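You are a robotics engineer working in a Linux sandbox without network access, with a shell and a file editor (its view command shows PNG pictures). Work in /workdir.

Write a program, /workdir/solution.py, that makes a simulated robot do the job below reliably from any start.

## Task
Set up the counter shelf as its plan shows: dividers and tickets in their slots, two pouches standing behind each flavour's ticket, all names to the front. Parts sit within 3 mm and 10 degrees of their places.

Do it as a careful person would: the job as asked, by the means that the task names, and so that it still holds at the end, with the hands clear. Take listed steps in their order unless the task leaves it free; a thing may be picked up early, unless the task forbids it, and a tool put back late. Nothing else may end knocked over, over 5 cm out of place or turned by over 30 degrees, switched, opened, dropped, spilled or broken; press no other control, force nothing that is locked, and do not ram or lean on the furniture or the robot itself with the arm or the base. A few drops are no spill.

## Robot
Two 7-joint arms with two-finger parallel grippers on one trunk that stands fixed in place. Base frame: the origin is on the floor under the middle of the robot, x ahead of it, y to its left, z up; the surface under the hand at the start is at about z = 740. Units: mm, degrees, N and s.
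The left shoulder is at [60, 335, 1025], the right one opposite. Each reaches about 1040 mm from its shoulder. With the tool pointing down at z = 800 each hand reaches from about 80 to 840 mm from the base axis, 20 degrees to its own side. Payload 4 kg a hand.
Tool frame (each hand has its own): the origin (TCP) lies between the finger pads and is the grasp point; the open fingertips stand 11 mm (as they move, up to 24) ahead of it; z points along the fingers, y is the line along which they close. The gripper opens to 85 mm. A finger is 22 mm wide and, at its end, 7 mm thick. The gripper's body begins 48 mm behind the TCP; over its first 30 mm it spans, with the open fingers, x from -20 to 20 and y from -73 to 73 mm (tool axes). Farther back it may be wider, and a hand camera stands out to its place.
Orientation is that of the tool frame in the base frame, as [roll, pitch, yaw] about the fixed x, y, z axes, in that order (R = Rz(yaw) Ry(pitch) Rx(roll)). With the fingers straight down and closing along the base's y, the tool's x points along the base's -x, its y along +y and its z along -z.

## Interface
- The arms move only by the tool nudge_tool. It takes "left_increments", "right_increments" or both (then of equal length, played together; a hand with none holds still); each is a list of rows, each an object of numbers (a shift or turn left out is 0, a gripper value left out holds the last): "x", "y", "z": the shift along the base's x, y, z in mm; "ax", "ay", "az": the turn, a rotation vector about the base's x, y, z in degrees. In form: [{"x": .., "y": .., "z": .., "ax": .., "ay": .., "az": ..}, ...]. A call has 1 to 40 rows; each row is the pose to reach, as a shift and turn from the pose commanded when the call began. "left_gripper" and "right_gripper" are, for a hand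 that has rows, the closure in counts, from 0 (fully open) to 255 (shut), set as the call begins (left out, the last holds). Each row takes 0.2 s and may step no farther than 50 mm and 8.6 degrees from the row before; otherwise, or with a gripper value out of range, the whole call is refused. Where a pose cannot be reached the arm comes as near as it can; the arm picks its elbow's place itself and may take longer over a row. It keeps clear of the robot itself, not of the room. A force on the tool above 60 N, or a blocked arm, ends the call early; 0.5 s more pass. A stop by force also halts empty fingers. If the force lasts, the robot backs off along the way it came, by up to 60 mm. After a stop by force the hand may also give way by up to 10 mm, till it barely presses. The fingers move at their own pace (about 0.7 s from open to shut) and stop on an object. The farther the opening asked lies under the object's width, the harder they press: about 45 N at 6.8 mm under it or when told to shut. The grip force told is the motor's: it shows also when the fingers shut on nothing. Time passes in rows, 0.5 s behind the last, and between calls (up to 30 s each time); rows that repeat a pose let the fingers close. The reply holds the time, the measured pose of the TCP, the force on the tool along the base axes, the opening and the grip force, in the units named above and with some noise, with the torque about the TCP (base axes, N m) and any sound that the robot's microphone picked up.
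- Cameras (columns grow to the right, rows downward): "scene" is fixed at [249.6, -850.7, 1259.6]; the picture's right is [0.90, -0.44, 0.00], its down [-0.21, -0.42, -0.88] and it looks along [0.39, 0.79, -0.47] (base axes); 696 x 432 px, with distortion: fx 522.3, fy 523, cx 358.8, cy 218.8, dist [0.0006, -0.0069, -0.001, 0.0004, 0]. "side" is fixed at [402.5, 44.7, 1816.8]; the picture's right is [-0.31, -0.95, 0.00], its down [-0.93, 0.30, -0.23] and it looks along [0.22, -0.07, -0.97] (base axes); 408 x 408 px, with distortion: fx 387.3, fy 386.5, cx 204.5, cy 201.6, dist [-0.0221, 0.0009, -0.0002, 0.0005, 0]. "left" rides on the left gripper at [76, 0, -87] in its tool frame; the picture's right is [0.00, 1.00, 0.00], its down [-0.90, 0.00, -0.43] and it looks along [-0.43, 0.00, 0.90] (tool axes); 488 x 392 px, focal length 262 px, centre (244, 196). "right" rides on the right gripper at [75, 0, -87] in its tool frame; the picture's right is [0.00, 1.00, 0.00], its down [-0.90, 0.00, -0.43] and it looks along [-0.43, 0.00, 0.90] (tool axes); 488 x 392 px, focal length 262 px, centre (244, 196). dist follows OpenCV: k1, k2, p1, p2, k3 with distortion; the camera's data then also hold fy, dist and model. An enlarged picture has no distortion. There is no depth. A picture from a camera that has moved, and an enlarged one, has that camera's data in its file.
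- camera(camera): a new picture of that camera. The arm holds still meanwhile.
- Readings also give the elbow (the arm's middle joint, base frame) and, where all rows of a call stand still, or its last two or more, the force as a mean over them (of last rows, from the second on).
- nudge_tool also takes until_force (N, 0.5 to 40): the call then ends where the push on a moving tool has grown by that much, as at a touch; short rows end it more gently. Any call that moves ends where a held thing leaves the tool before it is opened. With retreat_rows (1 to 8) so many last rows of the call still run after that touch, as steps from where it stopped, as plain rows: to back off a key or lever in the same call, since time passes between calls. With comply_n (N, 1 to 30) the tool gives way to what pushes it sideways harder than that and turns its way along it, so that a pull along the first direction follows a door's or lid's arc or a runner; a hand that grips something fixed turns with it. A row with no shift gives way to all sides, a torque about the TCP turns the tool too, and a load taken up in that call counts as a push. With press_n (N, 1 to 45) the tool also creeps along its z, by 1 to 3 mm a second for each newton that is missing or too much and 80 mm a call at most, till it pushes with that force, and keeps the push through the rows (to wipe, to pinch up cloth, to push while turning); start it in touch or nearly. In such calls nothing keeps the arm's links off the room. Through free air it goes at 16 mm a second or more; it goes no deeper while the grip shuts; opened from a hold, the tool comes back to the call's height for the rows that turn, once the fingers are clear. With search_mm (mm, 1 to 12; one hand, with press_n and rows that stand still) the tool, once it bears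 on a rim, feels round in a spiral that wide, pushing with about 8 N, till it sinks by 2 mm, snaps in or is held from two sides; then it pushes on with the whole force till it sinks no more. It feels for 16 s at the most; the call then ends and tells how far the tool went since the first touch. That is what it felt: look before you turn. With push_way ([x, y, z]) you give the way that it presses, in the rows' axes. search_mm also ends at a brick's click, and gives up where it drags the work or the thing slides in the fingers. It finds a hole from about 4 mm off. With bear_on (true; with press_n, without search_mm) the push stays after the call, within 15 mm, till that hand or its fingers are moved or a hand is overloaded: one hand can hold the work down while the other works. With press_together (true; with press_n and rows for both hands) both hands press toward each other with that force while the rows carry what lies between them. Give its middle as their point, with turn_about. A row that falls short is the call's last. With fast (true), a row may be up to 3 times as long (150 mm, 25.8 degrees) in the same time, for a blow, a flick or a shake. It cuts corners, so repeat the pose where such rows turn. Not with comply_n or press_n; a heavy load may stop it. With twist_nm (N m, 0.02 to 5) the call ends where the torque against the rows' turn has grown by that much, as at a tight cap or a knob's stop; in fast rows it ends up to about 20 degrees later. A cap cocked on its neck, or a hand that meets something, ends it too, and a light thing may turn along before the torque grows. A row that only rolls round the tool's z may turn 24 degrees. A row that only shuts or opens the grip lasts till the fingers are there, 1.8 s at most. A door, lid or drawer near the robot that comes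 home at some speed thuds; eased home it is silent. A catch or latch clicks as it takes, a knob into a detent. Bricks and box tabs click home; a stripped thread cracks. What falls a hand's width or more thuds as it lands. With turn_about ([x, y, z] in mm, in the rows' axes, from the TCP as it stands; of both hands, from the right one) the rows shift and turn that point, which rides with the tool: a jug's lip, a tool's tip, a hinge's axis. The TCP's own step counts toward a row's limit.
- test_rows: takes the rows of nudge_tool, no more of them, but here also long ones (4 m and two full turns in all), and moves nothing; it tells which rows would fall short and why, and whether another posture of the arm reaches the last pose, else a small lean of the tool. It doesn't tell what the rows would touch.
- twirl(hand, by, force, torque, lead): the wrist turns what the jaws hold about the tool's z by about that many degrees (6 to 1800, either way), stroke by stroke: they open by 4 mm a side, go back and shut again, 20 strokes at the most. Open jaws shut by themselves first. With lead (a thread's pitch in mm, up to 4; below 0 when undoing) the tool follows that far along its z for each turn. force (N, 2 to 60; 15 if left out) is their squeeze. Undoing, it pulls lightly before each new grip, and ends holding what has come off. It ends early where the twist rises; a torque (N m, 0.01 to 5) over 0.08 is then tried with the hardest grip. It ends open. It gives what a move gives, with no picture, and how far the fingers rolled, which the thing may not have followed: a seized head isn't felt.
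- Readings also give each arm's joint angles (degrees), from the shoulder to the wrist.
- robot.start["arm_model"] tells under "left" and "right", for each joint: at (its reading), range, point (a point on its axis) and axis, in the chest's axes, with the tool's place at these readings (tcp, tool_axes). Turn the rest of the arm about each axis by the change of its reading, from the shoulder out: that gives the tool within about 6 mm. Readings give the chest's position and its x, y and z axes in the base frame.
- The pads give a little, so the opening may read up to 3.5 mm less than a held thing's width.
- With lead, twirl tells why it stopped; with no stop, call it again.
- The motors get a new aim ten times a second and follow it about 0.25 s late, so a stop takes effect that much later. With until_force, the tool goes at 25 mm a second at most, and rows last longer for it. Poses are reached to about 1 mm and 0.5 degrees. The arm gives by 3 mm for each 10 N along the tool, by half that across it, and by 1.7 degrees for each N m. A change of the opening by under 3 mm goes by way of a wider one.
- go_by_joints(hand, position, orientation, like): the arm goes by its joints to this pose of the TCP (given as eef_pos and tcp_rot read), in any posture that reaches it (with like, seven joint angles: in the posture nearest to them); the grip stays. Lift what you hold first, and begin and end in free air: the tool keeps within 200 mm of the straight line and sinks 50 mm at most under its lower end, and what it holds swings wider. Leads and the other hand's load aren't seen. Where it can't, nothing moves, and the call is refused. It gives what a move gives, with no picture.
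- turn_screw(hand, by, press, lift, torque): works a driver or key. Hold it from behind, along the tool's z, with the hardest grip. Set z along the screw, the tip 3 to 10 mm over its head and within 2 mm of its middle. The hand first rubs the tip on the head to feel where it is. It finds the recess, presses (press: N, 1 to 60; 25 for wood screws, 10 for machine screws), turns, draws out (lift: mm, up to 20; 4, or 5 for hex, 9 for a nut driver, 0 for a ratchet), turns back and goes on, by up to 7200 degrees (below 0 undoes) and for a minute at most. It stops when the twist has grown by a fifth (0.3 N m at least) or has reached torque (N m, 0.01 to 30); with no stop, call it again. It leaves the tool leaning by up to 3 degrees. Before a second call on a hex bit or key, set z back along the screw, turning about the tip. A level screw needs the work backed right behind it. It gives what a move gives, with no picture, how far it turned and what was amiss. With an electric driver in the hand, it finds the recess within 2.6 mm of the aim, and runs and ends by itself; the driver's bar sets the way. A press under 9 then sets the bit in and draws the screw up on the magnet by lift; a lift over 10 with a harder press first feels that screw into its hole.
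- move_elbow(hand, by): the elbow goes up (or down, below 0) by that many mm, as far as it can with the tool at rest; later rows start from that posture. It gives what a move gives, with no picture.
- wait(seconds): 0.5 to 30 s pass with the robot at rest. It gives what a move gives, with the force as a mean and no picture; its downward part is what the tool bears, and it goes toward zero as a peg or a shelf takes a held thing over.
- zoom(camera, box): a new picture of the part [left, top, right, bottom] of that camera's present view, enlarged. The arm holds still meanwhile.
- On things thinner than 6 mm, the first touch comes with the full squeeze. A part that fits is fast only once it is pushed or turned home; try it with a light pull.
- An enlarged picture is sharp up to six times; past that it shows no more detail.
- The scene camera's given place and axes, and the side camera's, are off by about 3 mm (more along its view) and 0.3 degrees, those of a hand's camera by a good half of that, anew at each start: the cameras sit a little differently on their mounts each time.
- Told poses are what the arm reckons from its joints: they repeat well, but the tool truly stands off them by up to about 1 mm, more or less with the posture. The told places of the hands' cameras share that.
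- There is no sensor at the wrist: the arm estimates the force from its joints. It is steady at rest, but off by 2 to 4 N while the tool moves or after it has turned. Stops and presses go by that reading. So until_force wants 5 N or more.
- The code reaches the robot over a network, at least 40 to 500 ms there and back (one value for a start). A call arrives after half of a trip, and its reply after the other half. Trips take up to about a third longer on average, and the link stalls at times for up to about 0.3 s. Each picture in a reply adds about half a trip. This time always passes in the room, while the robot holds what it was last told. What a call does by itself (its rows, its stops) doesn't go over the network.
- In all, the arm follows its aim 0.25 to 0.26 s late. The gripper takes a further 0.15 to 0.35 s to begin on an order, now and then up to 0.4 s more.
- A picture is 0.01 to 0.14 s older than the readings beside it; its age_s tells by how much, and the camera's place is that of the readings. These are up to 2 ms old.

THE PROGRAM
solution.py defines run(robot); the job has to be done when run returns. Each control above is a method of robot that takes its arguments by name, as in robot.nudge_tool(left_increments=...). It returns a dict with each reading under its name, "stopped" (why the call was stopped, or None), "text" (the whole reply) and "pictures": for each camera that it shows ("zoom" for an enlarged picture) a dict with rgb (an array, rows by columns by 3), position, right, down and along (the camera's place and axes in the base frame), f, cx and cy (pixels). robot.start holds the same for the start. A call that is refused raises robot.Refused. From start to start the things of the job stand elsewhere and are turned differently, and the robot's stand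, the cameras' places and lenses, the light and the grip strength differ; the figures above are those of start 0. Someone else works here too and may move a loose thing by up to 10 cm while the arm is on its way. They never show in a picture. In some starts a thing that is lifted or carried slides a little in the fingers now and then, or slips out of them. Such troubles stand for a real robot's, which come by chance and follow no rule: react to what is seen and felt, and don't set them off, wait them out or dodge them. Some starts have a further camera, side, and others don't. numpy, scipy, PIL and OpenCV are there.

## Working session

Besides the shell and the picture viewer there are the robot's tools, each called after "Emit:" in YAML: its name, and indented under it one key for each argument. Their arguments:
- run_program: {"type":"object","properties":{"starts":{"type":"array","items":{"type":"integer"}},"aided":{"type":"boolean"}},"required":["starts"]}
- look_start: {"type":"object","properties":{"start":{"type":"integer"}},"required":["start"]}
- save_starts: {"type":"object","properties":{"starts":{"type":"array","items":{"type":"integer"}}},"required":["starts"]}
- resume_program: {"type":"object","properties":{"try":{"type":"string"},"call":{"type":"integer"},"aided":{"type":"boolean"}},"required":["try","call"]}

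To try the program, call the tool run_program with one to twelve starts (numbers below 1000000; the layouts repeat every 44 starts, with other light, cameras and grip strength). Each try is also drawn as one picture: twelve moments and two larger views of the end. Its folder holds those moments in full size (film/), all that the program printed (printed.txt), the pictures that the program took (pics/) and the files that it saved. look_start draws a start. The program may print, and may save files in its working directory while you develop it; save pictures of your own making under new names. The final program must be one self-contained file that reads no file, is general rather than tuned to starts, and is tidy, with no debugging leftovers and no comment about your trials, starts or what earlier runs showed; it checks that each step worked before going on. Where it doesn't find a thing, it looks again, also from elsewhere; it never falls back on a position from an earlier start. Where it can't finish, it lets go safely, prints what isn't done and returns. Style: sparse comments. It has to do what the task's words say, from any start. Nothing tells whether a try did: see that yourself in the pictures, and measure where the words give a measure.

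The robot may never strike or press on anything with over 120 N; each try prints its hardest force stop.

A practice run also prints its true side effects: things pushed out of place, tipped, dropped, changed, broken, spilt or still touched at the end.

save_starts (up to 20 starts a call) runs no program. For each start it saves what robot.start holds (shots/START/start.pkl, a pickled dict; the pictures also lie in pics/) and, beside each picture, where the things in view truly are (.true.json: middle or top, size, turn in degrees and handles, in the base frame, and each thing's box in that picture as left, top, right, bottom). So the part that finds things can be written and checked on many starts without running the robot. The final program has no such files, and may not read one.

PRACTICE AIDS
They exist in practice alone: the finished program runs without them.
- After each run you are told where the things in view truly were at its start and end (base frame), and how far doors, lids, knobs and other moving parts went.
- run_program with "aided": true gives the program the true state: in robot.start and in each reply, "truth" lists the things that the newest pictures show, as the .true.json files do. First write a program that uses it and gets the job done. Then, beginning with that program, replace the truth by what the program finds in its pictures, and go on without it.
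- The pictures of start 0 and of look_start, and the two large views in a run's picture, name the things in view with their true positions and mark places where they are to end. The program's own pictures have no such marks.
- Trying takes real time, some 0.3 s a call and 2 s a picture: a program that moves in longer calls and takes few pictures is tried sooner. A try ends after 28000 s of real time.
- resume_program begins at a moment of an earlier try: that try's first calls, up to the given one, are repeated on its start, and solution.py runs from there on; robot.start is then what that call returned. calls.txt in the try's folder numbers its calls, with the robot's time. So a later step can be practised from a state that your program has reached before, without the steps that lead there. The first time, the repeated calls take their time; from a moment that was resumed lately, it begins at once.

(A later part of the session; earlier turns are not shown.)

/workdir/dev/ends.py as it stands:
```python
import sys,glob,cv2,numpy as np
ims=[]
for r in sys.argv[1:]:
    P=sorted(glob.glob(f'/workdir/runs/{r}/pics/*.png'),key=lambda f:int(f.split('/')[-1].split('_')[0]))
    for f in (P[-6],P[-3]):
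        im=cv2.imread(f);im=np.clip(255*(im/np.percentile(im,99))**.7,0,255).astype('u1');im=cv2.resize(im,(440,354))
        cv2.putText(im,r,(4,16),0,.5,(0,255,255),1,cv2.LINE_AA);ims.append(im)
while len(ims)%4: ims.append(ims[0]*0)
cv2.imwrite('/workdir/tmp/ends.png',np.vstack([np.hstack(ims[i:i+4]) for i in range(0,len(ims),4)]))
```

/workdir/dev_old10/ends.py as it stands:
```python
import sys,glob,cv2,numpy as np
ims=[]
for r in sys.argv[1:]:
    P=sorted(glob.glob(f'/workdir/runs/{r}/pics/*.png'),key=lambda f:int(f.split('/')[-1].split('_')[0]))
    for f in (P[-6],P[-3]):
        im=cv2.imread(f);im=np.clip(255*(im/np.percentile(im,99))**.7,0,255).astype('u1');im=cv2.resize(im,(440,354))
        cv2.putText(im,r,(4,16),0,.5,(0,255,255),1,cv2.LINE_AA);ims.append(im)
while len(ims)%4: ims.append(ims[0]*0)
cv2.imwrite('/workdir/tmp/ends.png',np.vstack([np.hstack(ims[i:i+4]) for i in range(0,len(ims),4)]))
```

Emit:
run_program:
  starts: [800,842,890,938,984]

```text
start 800: the program ran to its end; ended at 1539 s after 823 calls; force stops 0; side effects: none; picture: runs/029_start800/film.png
truly, at the start (base frame, mm): counter shelf frame middle [748.0, -120.0, 777.0], turned -90.0 degrees; row divider middle [596.0, -84.0, 766.0], turned -90.0 degrees; row divider middle [596.0, -120.0, 766.0], turned -90.0 degrees; row divider middle [596.0, -156.0, 766.0], turned -90.0 degrees; aloo sev ticket middle [572.0, -235.0, 766.0], turned -90.0 degrees; small aloo sev pouch middle [629.0, 262.0, 755.0], turned -86.0 degrees; small aloo sev pouch middle [728.0, -508.0, 796.0], turned -83.0 degrees; ratlami sev ticket middle [572.0, -5.0, 766.0], turned -90.0 degrees; small ratlami sev pouch middle [611.0, -407.0, 755.0], turned 85.0 degrees;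 small ratlami sev pouch middle [748.0, 154.0, 797.0], turned -100.0 degrees; gathiya ticket middle [620.0, -235.0, 766.0], turned -90.0 degrees; small gathiya pouch middle [629.0, 151.0, 754.0], turned 87.0 degrees; small gathiya pouch middle [729.0, -407.0, 796.0], turned 81.0 degrees; pudina mix ticket middle [620.0, -5.0, 766.0], turned -90.0 degrees; small pudina mix pouch middle [610.0, -504.0, 755.0], turned -87.0 degrees; small pudina mix pouch middle [762.0, 228.0, 796.0], turned 162.0 degrees
truly, at the end (base frame, mm): counter shelf frame middle [748.0, -120.0, 777.0], turned -90.0 degrees; row divider middle [758.0, -119.0, 772.0], turned -90.0 degrees; row divider middle [758.0, -30.0, 772.0], turned -90.0 degrees; row divider middle [757.0, -210.0, 772.0], turned -90.0 degrees; aloo sev ticket middle [692.0, 15.0, 772.0], turned -90.0 degrees; small aloo sev pouch middle [728.0, 15.0, 806.0], turned -90.0 degrees; small aloo sev pouch middle [776.0, 16.0, 806.0], turned -91.0 degrees; ratlami sev ticket middle [692.0, -74.0, 772.0], turned -90.0 degrees; small ratlami sev pouch middle [728.0, -75.0, 807.0], turned -94.0 degrees; small ratlami sev pouch middle [777.0, -75.0, 807.0], turned -90.0 degrees; gathiya ticket middle [692.0, -164.0, 772.0], turned -90.0 degrees; small gathiya pouch middle [728.0, -166.0, 806.0], turned -95.0 degrees; small gathiya pouch middle [776.0, -165.0, 806.0], turned -92.0 degrees; pudina mix ticket middle [692.0, -255.0, 772.0], turned -90.0 degrees; small pudina mix pouch middle [728.0, -255.0, 806.0], turned -90.0 degrees; small pudina mix pouch middle [776.0, -255.0, 806.0], turned -93.0 degrees
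right hand: stopped in row 6 (right hand): the held thing left the tool; the commanded pose is now the measured one
the divider has slipped out
right hand: stopped in row 8 (right hand): the held thing left the tool; the commanded pose is now the measured one

start 842: the program ran to its end; ended at 1749 s after 846 calls; force stops 0; side effects: none; picture: runs/029_start842/film.png
truly, at the start (base frame, mm): counter shelf frame middle [648.0, 80.0, 777.0], turned -90.0 degrees; row divider middle [490.0, 102.0, 766.0], turned -90.0 degrees; row divider middle [490.0, 66.0, 766.0], turned -90.0 degrees; row divider middle [490.0, 30.0, 766.0], turned -90.0 degrees; aloo sev ticket middle [466.0, -49.0, 766.0], turned -90.0 degrees; small aloo sev pouch middle [529.0, 462.0, 755.0], turned -86.0 degrees; small aloo sev pouch middle [650.0, -300.0, 796.0], turned -85.0 degrees; ratlami sev ticket middle [466.0, 181.0, 766.0], turned -90.0 degrees; small ratlami sev pouch middle [538.0, -193.0, 755.0], turned 82.0 degrees; small ratlami sev pouch middle [648.0, 354.0, 797.0], turned -100.0 degrees; gathiya ticket middle [514.0, -49.0, 766.0], turned -90.0 degrees; small gathiya pouch middle [529.0, 351.0, 754.0], turned 87.0 degrees; small gathiya pouch middle [656.0, -198.0, 796.0], turned 79.0 degrees; pudina mix ticket middle [514.0, 181.0, 766.0], turned -90.0 degrees; small pudina mix pouch middle [533.0, -290.0, 755.0], turned -90.0 degrees; small pudina mix pouch middle [647.0, 457.0, 796.0], turned 96.0 degrees
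truly, at the end (base frame, mm): counter shelf frame middle [648.0, 80.0, 777.0], turned -90.0 degrees; row divider middle [658.0, -10.0, 772.0], turned -90.0 degrees; row divider middle [658.0, 80.0, 772.0], turned -90.0 degrees; row divider middle [658.0, 170.0, 772.0], turned -90.0 degrees; aloo sev ticket middle [592.0, 215.0, 772.0], turned -90.0 degrees; small aloo sev pouch middle [628.0, 215.0, 806.0], turned -90.0 degrees; small aloo sev pouch middle [677.0, 214.0, 806.0], turned -90.0 degrees; ratlami sev ticket middle [592.0, 125.0, 772.0], turned -90.0 degrees; small ratlami sev pouch middle [628.0, 124.0, 807.0], turned -90.0 degrees; small ratlami sev pouch middle [676.0, 124.0, 807.0], turned -93.0 degrees; gathiya ticket middle [592.0, 35.0, 772.0], turned -90.0 degrees; small gathiya pouch middle [628.0, 35.0, 806.0], turned -91.0 degrees; small gathiya pouch middle [676.0, 35.0, 806.0], turned -92.0 degrees; pudina mix ticket middle [592.0, -56.0, 772.0], turned -90.0 degrees; small pudina mix pouch middle [629.0, -54.0, 806.0], turned -88.0 degrees; small pudina mix pouch middle [676.0, -56.0, 806.0], turned -92.0 degrees
left hand: stopped in row 8 (left hand): the held thing left the tool; the commanded pose is now the measured one
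the gathiya pouch has slipped out

start 890: the program ran to its end; ended at 1495 s after 888 calls; force stops 0; side effects: none; picture: runs/029_start890/film.png
truly, at the start (base frame, mm): counter shelf frame middle [748.0, -20.0, 777.0], turned -90.0 degrees; row divider middle [596.0, 16.0, 766.0], turned -90.0 degrees; row divider middle [596.0, -20.0, 766.0], turned -90.0 degrees; row divider middle [596.0, -56.0, 766.0], turned -90.0 degrees; aloo sev ticket middle [572.0, -135.0, 766.0], turned -90.0 degrees; small aloo sev pouch middle [629.0, 362.0, 755.0], turned -86.0 degrees; small aloo sev pouch middle [739.0, -413.0, 796.0], turned -83.0 degrees; ratlami sev ticket middle [572.0, 95.0, 766.0], turned -90.0 degrees; small ratlami sev pouch middle [624.0, -310.0, 755.0], turned 84.0 degrees; small ratlami sev pouch middle [748.0, 254.0, 797.0], turned -100.0 degrees; gathiya ticket middle [620.0, -135.0, 766.0], turned -90.0 degrees; small gathiya pouch middle [629.0, 251.0, 754.0], turned 87.0 degrees; small gathiya pouch middle [742.0, -311.0, 796.0], turned 81.0 degrees; pudina mix ticket middle [620.0, 95.0, 766.0], turned -90.0 degrees; small pudina mix pouch middle [622.0, -407.0, 755.0], turned -88.0 degrees; small pudina mix pouch middle [765.0, 349.0, 796.0], turned 117.0 degrees
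truly, at the end (base frame, mm): counter shelf frame middle [748.0, -20.0, 777.0], turned -90.0 degrees; row divider middle [757.0, -109.0, 772.0], turned -90.0 degrees; row divider middle [757.0, 70.0, 772.0], turned -90.0 degrees; row divider middle [757.0, -20.0, 772.0], turned -90.0 degrees; aloo sev ticket middle [692.0, 116.0, 772.0], turned -90.0 degrees; small aloo sev pouch middle [728.0, 116.0, 806.0], turned -90.0 degrees; small aloo sev pouch middle [776.0, 116.0, 806.0], turned -89.0 degrees; ratlami sev ticket middle [692.0, 25.0, 772.0], turned -90.0 degrees; small ratlami sev pouch middle [728.0, 26.0, 807.0], turned -87.0 degrees; small ratlami sev pouch middle [776.0, 25.0, 807.0], turned -89.0 degrees; gathiya ticket middle [692.0, -65.0, 772.0], turned -90.0 degrees; small gathiya pouch middle [728.0, -65.0, 806.0], turned -90.0 degrees; small gathiya pouch middle [776.0, -64.0, 806.0], turned -90.0 degrees; pudina mix ticket middle [693.0, -155.0, 772.0], turned -90.0 degrees; small pudina mix pouch middle [729.0, -155.0, 806.0], turned -91.0 degrees; small pudina mix pouch middle [777.0, -154.0, 806.0], turned -89.0 degrees
the divider has slipped out
left hand: stopped in row 6 (left hand): the held thing left the tool; the commanded pose is now the measured one

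start 938: the program ran to its end; ended at 1257 s after 722 calls; force stops 0; side effects: none; picture: runs/029_start938/film.png
truly, at the start (base frame, mm): counter shelf frame middle [648.0, -70.0, 777.0], turned -90.0 degrees; row divider middle [496.0, -34.0, 766.0], turned -90.0 degrees; row divider middle [496.0, -70.0, 766.0], turned -90.0 degrees; row divider middle [496.0, -106.0, 766.0], turned -90.0 degrees; aloo sev ticket middle [472.0, -185.0, 766.0], turned -90.0 degrees; small aloo sev pouch middle [529.0, 312.0, 755.0], turned -86.0 degrees; small aloo sev pouch middle [639.0, -453.0, 796.0], turned -84.0 degrees; ratlami sev ticket middle [472.0, 45.0, 766.0], turned -90.0 degrees; small ratlami sev pouch middle [524.0, -350.0, 755.0], turned 84.0 degrees; small ratlami sev pouch middle [648.0, 204.0, 797.0], turned -100.0 degrees; gathiya ticket middle [520.0, -185.0, 766.0], turned -90.0 degrees; small gathiya pouch middle [529.0, 201.0, 754.0], turned 87.0 degrees; small gathiya pouch middle [642.0, -352.0, 796.0], turned 80.0 degrees; pudina mix ticket middle [520.0, 45.0, 766.0], turned -90.0 degrees; small pudina mix pouch middle [521.0, -447.0, 755.0], turned -88.0 degrees; small pudina mix pouch middle [647.0, 307.0, 796.0], turned 96.0 degrees
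truly, at the end (base frame, mm): counter shelf frame middle [648.0, -70.0, 777.0], turned -90.0 degrees; row divider middle [657.0, -70.0, 772.0], turned -90.0 degrees; row divider middle [657.0, -160.0, 772.0], turned -89.0 degrees; row divider middle [657.0, 20.0, 772.0], turned -90.0 degrees; aloo sev ticket middle [593.0, 66.0, 772.0], turned -90.0 degrees; small aloo sev pouch middle [627.0, 65.0, 806.0], turned -90.0 degrees; small aloo sev pouch middle [676.0, 65.0, 806.0], turned -90.0 degrees; ratlami sev ticket middle [593.0, -24.0, 772.0], turned -90.0 degrees; small ratlami sev pouch middle [629.0, -26.0, 807.0], turned -92.0 degrees; small ratlami sev pouch middle [677.0, -25.0, 807.0], turned -90.0 degrees; gathiya ticket middle [592.0, -116.0, 772.0], turned -90.0 degrees; small gathiya pouch middle [628.0, -115.0, 806.0], turned -91.0 degrees; small gathiya pouch middle [677.0, -116.0, 806.0], turned -93.0 degrees; pudina mix ticket middle [592.0, -205.0, 772.0], turned -90.0 degrees; small pudina mix pouch middle [628.0, -205.0, 806.0], turned -93.0 degrees; small pudina mix pouch middle [677.0, -206.0, 806.0], turned -92.0 degrees

start 984: the program ran to its end; ended at 1308 s after 773 calls; force stops 0; side effects: none; picture: runs/029_start984/film.png
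truly, at the start (base frame, mm): counter shelf frame middle [748.0, -70.0, 777.0], turned -90.0 degrees; row divider middle [596.0, -34.0, 766.0], turned -90.0 degrees; row divider middle [596.0, -70.0, 766.0], turned -90.0 degrees; row divider middle [596.0, -106.0, 766.0], turned -90.0 degrees; aloo sev ticket middle [572.0, -185.0, 766.0], turned -90.0 degrees; small aloo sev pouch middle [629.0, 312.0, 755.0], turned -86.0 degrees; small aloo sev pouch middle [749.0, -445.0, 796.0], turned -86.0 degrees; ratlami sev ticket middle [572.0, 45.0, 766.0], turned -90.0 degrees; small ratlami sev pouch middle [638.0, -337.0, 755.0], turned 81.0 degrees; small ratlami sev pouch middle [748.0, 204.0, 797.0], turned -100.0 degrees; gathiya ticket middle [620.0, -185.0, 766.0], turned -90.0 degrees; small gathiya pouch middle [629.0, 201.0, 754.0], turned 87.0 degrees; small gathiya pouch middle [756.0, -344.0, 796.0], turned 78.0 degrees; pudina mix ticket middle [620.0, 45.0, 766.0], turned -90.0 degrees; small pudina mix pouch middle [631.0, -434.0, 755.0], turned -91.0 degrees; small pudina mix pouch middle [747.0, 307.0, 796.0], turned 96.0 degrees
truly, at the end (base frame, mm): counter shelf frame middle [748.0, -70.0, 777.0], turned -90.0 degrees; row divider middle [758.0, -70.0, 772.0], turned -90.0 degrees; row divider middle [757.0, -160.0, 772.0], turned -90.0 degrees; row divider middle [758.0, 20.0, 772.0], turned -90.0 degrees; aloo sev ticket middle [693.0, 65.0, 772.0], turned -90.0 degrees; small aloo sev pouch middle [728.0, 66.0, 806.0], turned -89.0 degrees; small aloo sev pouch middle [776.0, 65.0, 806.0], turned -89.0 degrees; ratlami sev ticket middle [693.0, -25.0, 772.0], turned -90.0 degrees; small ratlami sev pouch middle [728.0, -25.0, 807.0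], turned -91.0 degrees; small ratlami sev pouch middle [776.0, -25.0, 807.0], turned -89.0 degrees; gathiya ticket middle [692.0, -115.0, 772.0], turned -90.0 degrees; small gathiya pouch middle [728.0, -116.0, 806.0], turned -93.0 degrees; small gathiya pouch middle [776.0, -114.0, 806.0], turned -89.0 degrees; pudina mix ticket middle [693.0, -205.0, 772.0], turned -90.0 degrees; small pudina mix pouch middle [728.0, -205.0, 806.0], turned -92.0 degrees; small pudina mix pouch middle [777.0, -205.0, 806.0], turned -90.0 degrees
left hand: stopped in row 4 (left hand): the held thing left the tool; the commanded pose is now the measured one
```

Emit:
run_program:
  starts: [1029,1074,1119,1165,1210]

```text
start 1029: the program ran to its end; ended at 1603 s after 752 calls; force stops 0; side effects: none; picture: runs/030_start1029/film.png
truly, at the start (base frame, mm): counter shelf frame middle [748.0, -20.0, 777.0], turned -90.0 degrees; row divider middle [596.0, 16.0, 766.0], turned -90.0 degrees; row divider middle [596.0, -20.0, 766.0], turned -90.0 degrees; row divider middle [596.0, -56.0, 766.0], turned -90.0 degrees; aloo sev ticket middle [572.0, -135.0, 766.0], turned -90.0 degrees; small aloo sev pouch middle [629.0, 362.0, 755.0], turned -86.0 degrees; small aloo sev pouch middle [766.0, -370.0, 796.0], turned -167.0 degrees; ratlami sev ticket middle [572.0, 95.0, 766.0], turned -90.0 degrees; small ratlami sev pouch middle [643.0, -292.0, 755.0], turned 86.0 degrees; small ratlami sev pouch middle [748.0, 254.0, 797.0], turned -100.0 degrees; gathiya ticket middle [620.0, -135.0, 766.0], turned -90.0 degrees; small gathiya pouch middle [629.0, 251.0, 754.0], turned 87.0 degrees; small gathiya pouch middle [761.0, -289.0, 796.0], turned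 83.0 degrees; pudina mix ticket middle [620.0, 95.0, 766.0], turned -90.0 degrees; small pudina mix pouch middle [644.0, -389.0, 755.0], turned -86.0 degrees; small pudina mix pouch middle [738.0, 344.0, 796.0], turned 49.0 degrees
truly, at the end (base frame, mm): counter shelf frame middle [748.0, -20.0, 777.0], turned -90.0 degrees; row divider middle [758.0, -19.0, 772.0], turned -90.0 degrees; row divider middle [758.0, -109.0, 772.0], turned -90.0 degrees; row divider middle [758.0, 70.0, 772.0], turned -90.0 degrees; aloo sev ticket middle [693.0, 115.0, 772.0], turned -90.0 degrees; small aloo sev pouch middle [728.0, 115.0, 806.0], turned -90.0 degrees; small aloo sev pouch middle [776.0, 114.0, 806.0], turned -92.0 degrees; ratlami sev ticket middle [692.0, 25.0, 772.0], turned -90.0 degrees; small ratlami sev pouch middle [729.0, 25.0, 807.0], turned -89.0 degrees; small ratlami sev pouch middle [776.0, 25.0, 807.0], turned -90.0 degrees; gathiya ticket middle [692.0, -65.0, 772.0], turned -90.0 degrees; small gathiya pouch middle [729.0, -63.0, 806.0], turned -88.0 degrees; small gathiya pouch middle [776.0, -64.0, 806.0], turned -90.0 degrees; pudina mix ticket middle [692.0, -154.0, 772.0], turned -90.0 degrees; small pudina mix pouch middle [729.0, -154.0, 806.0], turned -92.0 degrees; small pudina mix pouch middle [776.0, -155.0, 806.0], turned -94.0 degrees

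start 1074: the program ran to its end; ended at 2181 s after 1146 calls; force stops 0; side effects: none; picture: runs/030_start1074/film.png
truly, at the start (base frame, mm): counter shelf frame middle [748.0, -70.0, 777.0], turned -90.0 degrees; row divider middle [592.0, -50.0, 766.0], turned -89.0 degrees; row divider middle [593.0, -86.0, 766.0], turned -89.0 degrees; row divider middle [594.0, -122.0, 766.0], turned -89.0 degrees; aloo sev ticket middle [572.0, -201.0, 766.0], turned -89.0 degrees; small aloo sev pouch middle [629.0, 311.0, 755.0], turned -86.0 degrees; small aloo sev pouch middle [770.0, -459.0, 796.0], turned 149.0 degrees; ratlami sev ticket middle [566.0, 29.0, 766.0], turned -89.0 degrees; small ratlami sev pouch middle [620.0, -365.0, 755.0], turned 92.0 degrees; small ratlami sev pouch middle [748.0, 204.0, 797.0], turned -100.0 degrees; gathiya ticket middle [620.0, -200.0, 766.0], turned -89.0 degrees; small gathiya pouch middle [629.0, 201.0, 754.0], turned 87.0 degrees; small gathiya pouch middle [737.0, -350.0, 796.0], turned 89.0 degrees; pudina mix ticket middle [614.0, 30.0, 766.0], turned -89.0 degrees; small pudina mix pouch middle [631.0, -461.0, 755.0], turned -80.0 degrees; small pudina mix pouch middle [751.0, 326.0, 796.0], turned -98.0 degrees
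truly, at the end (base frame, mm): counter shelf frame middle [748.0, -70.0, 777.0], turned -90.0 degrees; row divider middle [757.0, -70.0, 772.0], turned -90.0 degrees; row divider middle [758.0, -159.0, 772.0], turned -90.0 degrees; row divider middle [757.0, 19.0, 772.0], turned -90.0 degrees; aloo sev ticket middle [692.0, 65.0, 772.0], turned -90.0 degrees; small aloo sev pouch middle [728.0, 63.0, 806.0], turned -90.0 degrees; small aloo sev pouch middle [776.0, 65.0, 806.0], turned -90.0 degrees; ratlami sev ticket middle [692.0, -25.0, 772.0], turned -90.0 degrees; small ratlami sev pouch middle [727.0, -25.0, 807.0], turned -93.0 degrees; small ratlami sev pouch middle [777.0, -26.0, 807.0], turned -89.0 degrees; gathiya ticket middle [692.0, -115.0, 772.0], turned -90.0 degrees; small gathiya pouch middle [729.0, -115.0, 806.0], turned -91.0 degrees; small gathiya pouch middle [776.0, -114.0, 806.0], turned -88.0 degrees; pudina mix ticket middle [692.0, -205.0, 772.0], turned -90.0 degrees; small pudina mix pouch middle [728.0, -205.0, 806.0], turned -88.0 degrees; small pudina mix pouch middle [777.0, -206.0, 806.0], turned -93.0 degrees
right hand: stopped in row 3 (right hand): the held thing left the tool; the commanded pose is now the measured one

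start 1119: the program ran to its end; ended at 1585 s after 762 calls; force stops 0; side effects: none; picture: runs/030_start1119/film.png
truly, at the start (base frame, mm): counter shelf frame middle [648.0, 80.0, 777.0], turned -90.0 degrees; row divider middle [496.0, 116.0, 766.0], turned -90.0 degrees; row divider middle [496.0, 80.0, 766.0], turned -90.0 degrees; row divider middle [496.0, 44.0, 766.0], turned -90.0 degrees; aloo sev ticket middle [472.0, -35.0, 766.0], turned -90.0 degrees; small aloo sev pouch middle [529.0, 461.0, 755.0], turned -86.0 degrees; small aloo sev pouch middle [643.0, -314.0, 796.0], turned -84.0 degrees; ratlami sev ticket middle [472.0, 195.0, 766.0], turned -90.0 degrees; small ratlami sev pouch middle [529.0, -211.0, 755.0], turned 84.0 degrees; small ratlami sev pouch middle [648.0, 354.0, 797.0], turned -100.0 degrees; gathiya ticket middle [520.0, -35.0, 766.0], turned -90.0 degrees; small gathiya pouch middle [529.0, 351.0, 754.0], turned 87.0 degrees; small gathiya pouch middle [646.0, -213.0, 796.0], turned 80.0 degrees; pudina mix ticket middle [520.0, 195.0, 766.0], turned -90.0 degrees; small pudina mix pouch middle [526.0, -308.0, 755.0], turned -88.0 degrees; small pudina mix pouch middle [648.0, 456.0, 796.0], turned 96.0 degrees
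truly, at the end (base frame, mm): counter shelf frame middle [648.0, 80.0, 777.0], turned -90.0 degrees; row divider middle [657.0, -11.0, 772.0], turned -90.0 degrees; row divider middle [658.0, 80.0, 772.0], turned -90.0 degrees; row divider middle [658.0, 169.0, 772.0], turned -90.0 degrees; aloo sev ticket middle [592.0, 214.0, 772.0], turned -90.0 degrees; small aloo sev pouch middle [628.0, 215.0, 806.0], turned -90.0 degrees; small aloo sev pouch middle [676.0, 215.0, 806.0], turned -89.0 degrees; ratlami sev ticket middle [592.0, 124.0, 772.0], turned -90.0 degrees; small ratlami sev pouch middle [627.0, 124.0, 807.0], turned -92.0 degrees; small ratlami sev pouch middle [676.0, 124.0, 807.0], turned -93.0 degrees; gathiya ticket middle [592.0, 34.0, 772.0], turned -90.0 degrees; small gathiya pouch middle [628.0, 35.0, 806.0], turned -90.0 degrees; small gathiya pouch middle [677.0, 34.0, 806.0], turned -93.0 degrees; pudina mix ticket middle [592.0, -55.0, 772.0], turned -90.0 degrees; small pudina mix pouch middle [628.0, -56.0, 806.0], turned -94.0 degrees; small pudina mix pouch middle [676.0, -57.0, 806.0], turned -94.0 degrees

start 1165: the program ran to its end; ended at 1239 s after 722 calls; force stops 0; side effects: none; picture: runs/030_start1165/film.png
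truly, at the start (base frame, mm): counter shelf frame middle [698.0, -20.0, 777.0], turned -90.0 degrees; row divider middle [546.0, 16.0, 766.0], turned -90.0 degrees; row divider middle [546.0, -20.0, 766.0], turned -90.0 degrees; row divider middle [546.0, -56.0, 766.0], turned -90.0 degrees; aloo sev ticket middle [522.0, -135.0, 766.0], turned -90.0 degrees; small aloo sev pouch middle [579.0, 362.0, 755.0], turned -86.0 degrees; small aloo sev pouch middle [684.0, -393.0, 796.0], turned -122.0 degrees; ratlami sev ticket middle [522.0, 95.0, 766.0], turned -90.0 degrees; small ratlami sev pouch middle [565.0, -302.0, 755.0], turned 85.0 degrees; small ratlami sev pouch middle [698.0, 254.0, 797.0], turned -100.0 degrees; gathiya ticket middle [570.0, -135.0, 766.0], turned -90.0 degrees; small gathiya pouch middle [579.0, 251.0, 754.0], turned 87.0 degrees; small gathiya pouch middle [682.0, -301.0, 796.0], turned 82.0 degrees; pudina mix ticket middle [570.0, 95.0, 766.0], turned -90.0 degrees; small pudina mix pouch middle [565.0, -400.0, 755.0], turned -87.0 degrees; small pudina mix pouch middle [697.0, 357.0, 796.0], turned 96.0 degrees
truly, at the end (base frame, mm): counter shelf frame middle [698.0, -20.0, 777.0], turned -90.0 degrees; row divider middle [707.0, -19.0, 772.0], turned -90.0 degrees; row divider middle [708.0, -110.0, 772.0], turned -90.0 degrees; row divider middle [707.0, 70.0, 772.0], turned -90.0 degrees; aloo sev ticket middle [642.0, 115.0, 772.0], turned -90.0 degrees; small aloo sev pouch middle [678.0, 115.0, 806.0], turned -89.0 degrees; small aloo sev pouch middle [726.0, 115.0, 806.0], turned -90.0 degrees; ratlami sev ticket middle [642.0, 24.0, 772.0], turned -90.0 degrees; small ratlami sev pouch middle [678.0, 25.0, 807.0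], turned -93.0 degrees; small ratlami sev pouch middle [725.0, 25.0, 807.0], turned -90.0 degrees; gathiya ticket middle [643.0, -65.0, 772.0], turned -90.0 degrees; small gathiya pouch middle [679.0, -65.0, 806.0], turned -91.0 degrees; small gathiya pouch middle [726.0, -65.0, 806.0], turned -93.0 degrees; pudina mix ticket middle [643.0, -155.0, 772.0], turned -90.0 degrees; small pudina mix pouch middle [679.0, -155.0, 806.0], turned -92.0 degrees; small pudina mix pouch middle [726.0, -155.0, 806.0], turned -93.0 degrees

start 1210: the program ran to its end; ended at 1344 s after 805 calls; force stops 0; side effects: none; picture: runs/030_start1210/film.png
truly, at the start (base frame, mm): counter shelf frame middle [696.0, -25.0, 777.0], turned -90.0 degrees; row divider middle [546.0, 16.0, 766.0], turned -90.0 degrees; row divider middle [546.0, -20.0, 766.0], turned -90.0 degrees; row divider middle [546.0, -56.0, 766.0], turned -90.0 degrees; aloo sev ticket middle [522.0, -135.0, 766.0], turned -90.0 degrees; small aloo sev pouch middle [579.0, 362.0, 755.0], turned -86.0 degrees; small aloo sev pouch middle [714.0, -414.0, 796.0], turned -143.0 degrees; ratlami sev ticket middle [522.0, 95.0, 766.0], turned -90.0 degrees; small ratlami sev pouch middle [592.0, -295.0, 755.0], turned 80.0 degrees; small ratlami sev pouch middle [698.0, 254.0, 797.0], turned -100.0 degrees; gathiya ticket middle [570.0, -135.0, 766.0], turned -90.0 degrees; small gathiya pouch middle [579.0, 251.0, 754.0], turned 87.0 degrees; small gathiya pouch middle [709.0, -304.0, 796.0], turned 77.0 degrees; pudina mix ticket middle [570.0, 95.0, 766.0], turned -90.0 degrees; small pudina mix pouch middle [584.0, -392.0, 755.0], turned -92.0 degrees; small pudina mix pouch middle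 [697.0, 357.0, 796.0], turned 96.0 degrees
truly, at the end (base frame, mm): counter shelf frame middle [696.0, -25.0, 777.0], turned -90.0 degrees; row divider middle [705.0, -25.0, 772.0], turned -90.0 degrees; row divider middle [705.0, -115.0, 772.0], turned -90.0 degrees; row divider middle [705.0, 65.0, 772.0], turned -90.0 degrees; aloo sev ticket middle [640.0, 110.0, 772.0], turned -90.0 degrees; small aloo sev pouch middle [676.0, 111.0, 806.0], turned -89.0 degrees; small aloo sev pouch middle [724.0, 110.0, 806.0], turned -92.0 degrees; ratlami sev ticket middle [640.0, 21.0, 772.0], turned -90.0 degrees; small ratlami sev pouch middle [676.0, 20.0, 807.0], turned -91.0 degrees; small ratlami sev pouch middle [724.0, 20.0, 807.0], turned -90.0 degrees; gathiya ticket middle [640.0, -69.0, 772.0], turned -90.0 degrees; small gathiya pouch middle [675.0, -69.0, 806.0], turned -89.0 degrees; small gathiya pouch middle [724.0, -70.0, 806.0], turned -88.0 degrees; pudina mix ticket middle [640.0, -160.0, 772.0], turned -90.0 degrees; small pudina mix pouch middle [675.0, -159.0, 806.0], turned -88.0 degrees; small pudina mix pouch middle [723.0, -160.0, 806.0], turned -93.0 degrees
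right hand: stopped in row 6 (right hand): the held thing left the tool; the commanded pose is now the measured one
```

```bash
cd /workdir/dev && cmp /workdir/solution.py /workdir/tmp/final_e.py && echo "solution = E"; python3 ends.py $(ls /workdir/runs | grep -E '^(029|030)_')
```

```text
solution = E
```

View /workdir/tmp/ends.png

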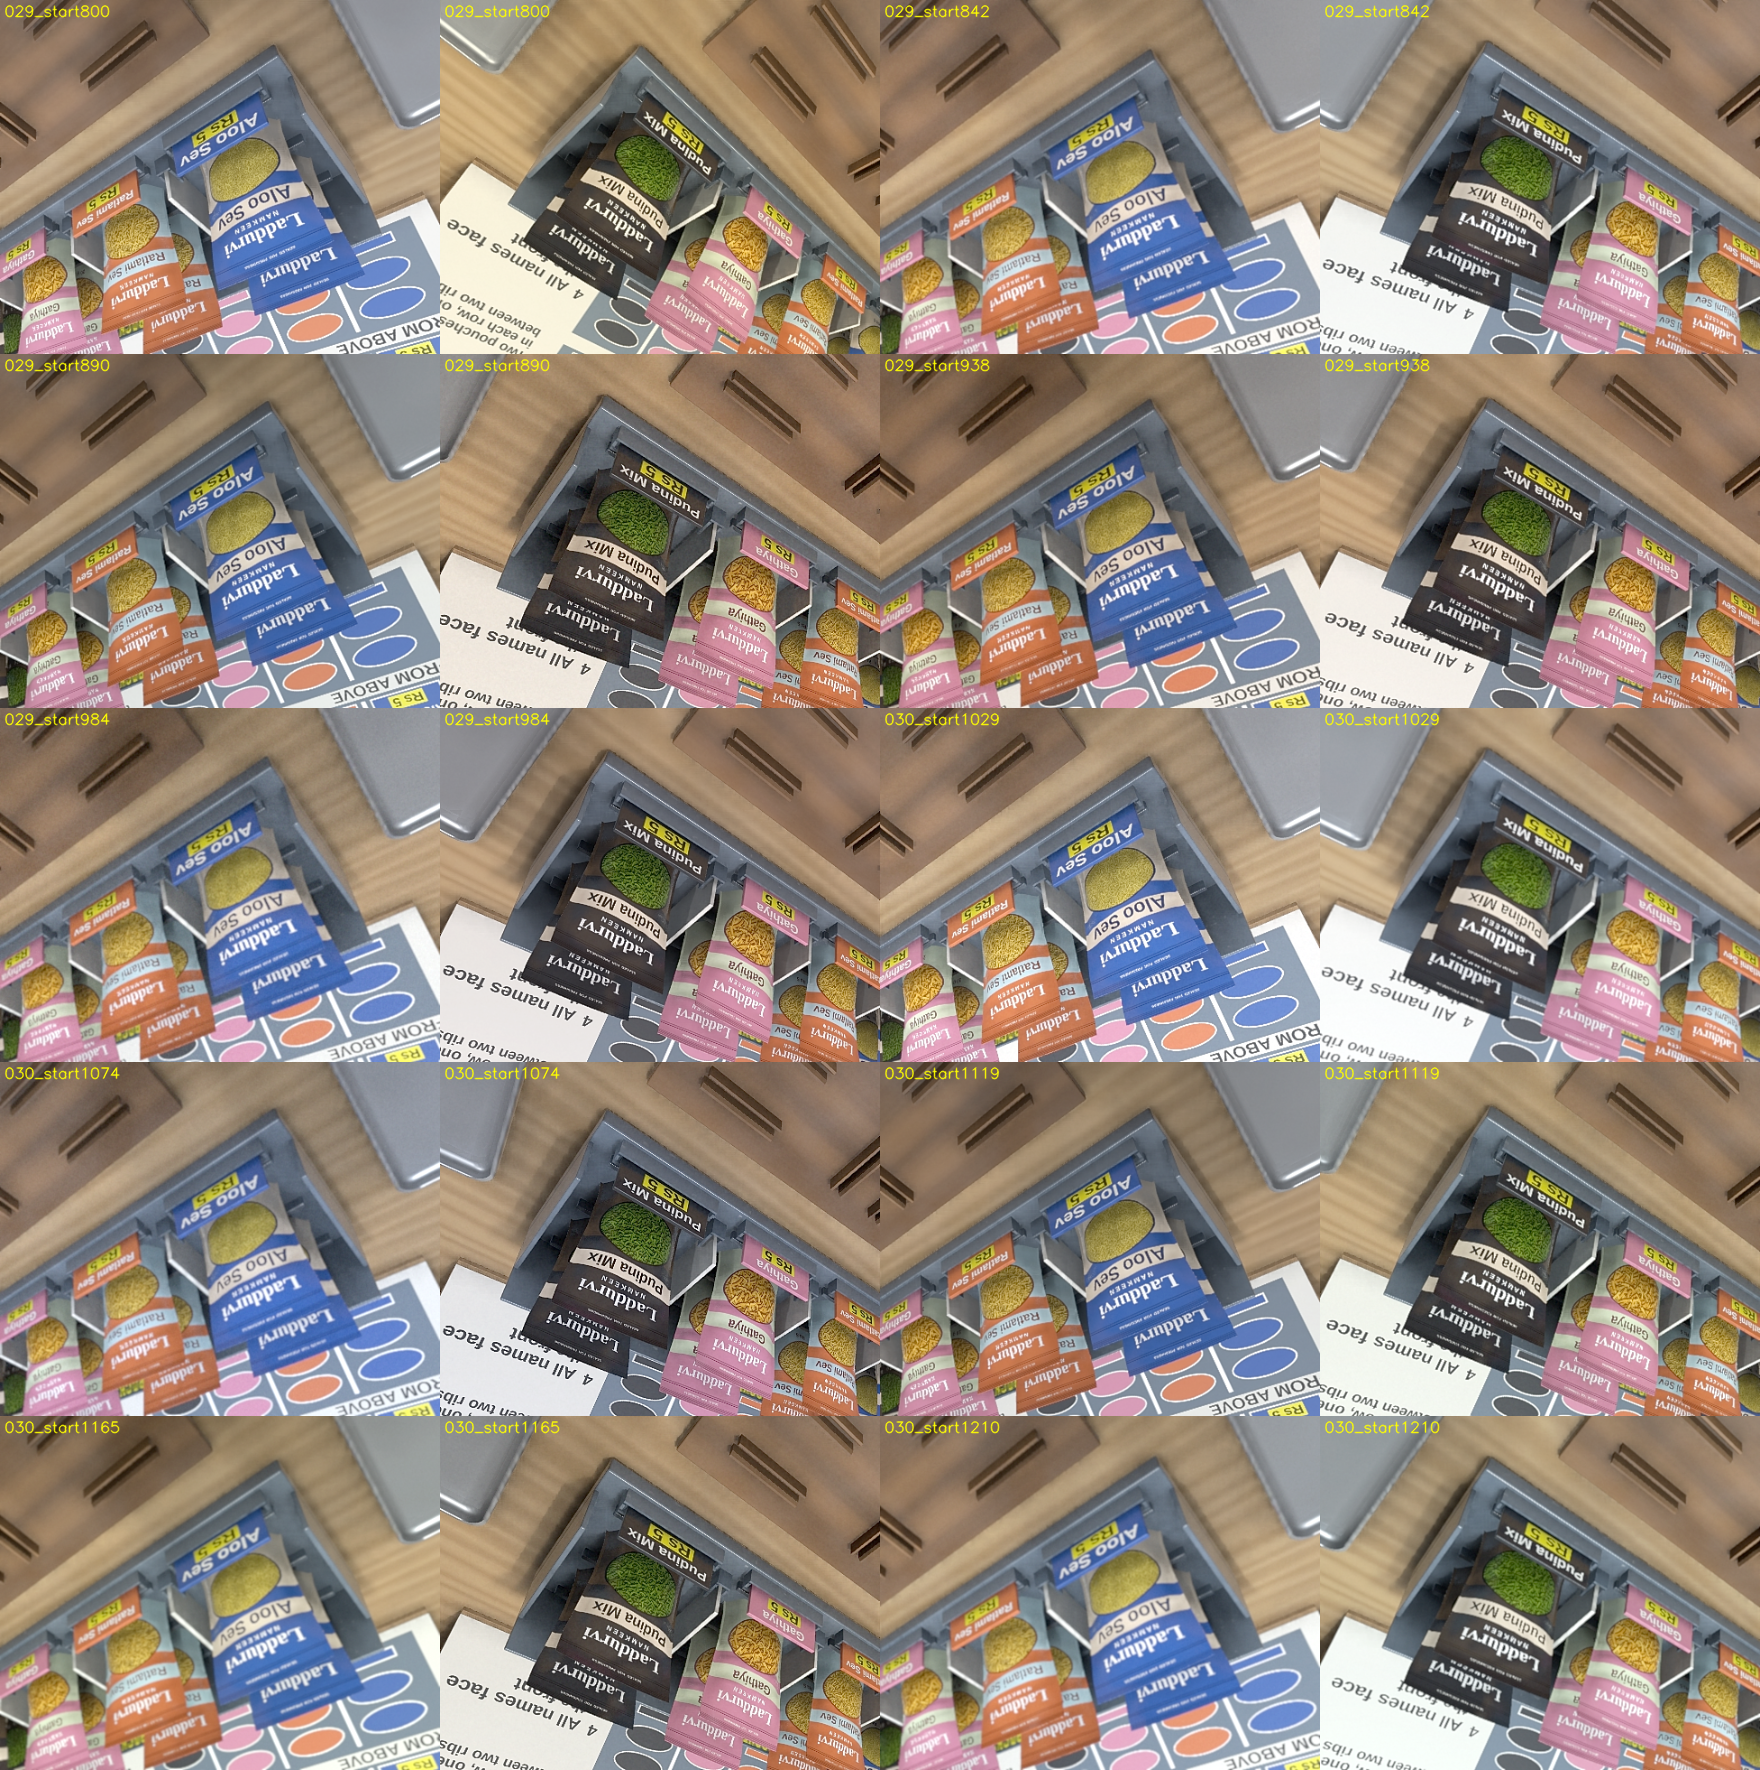

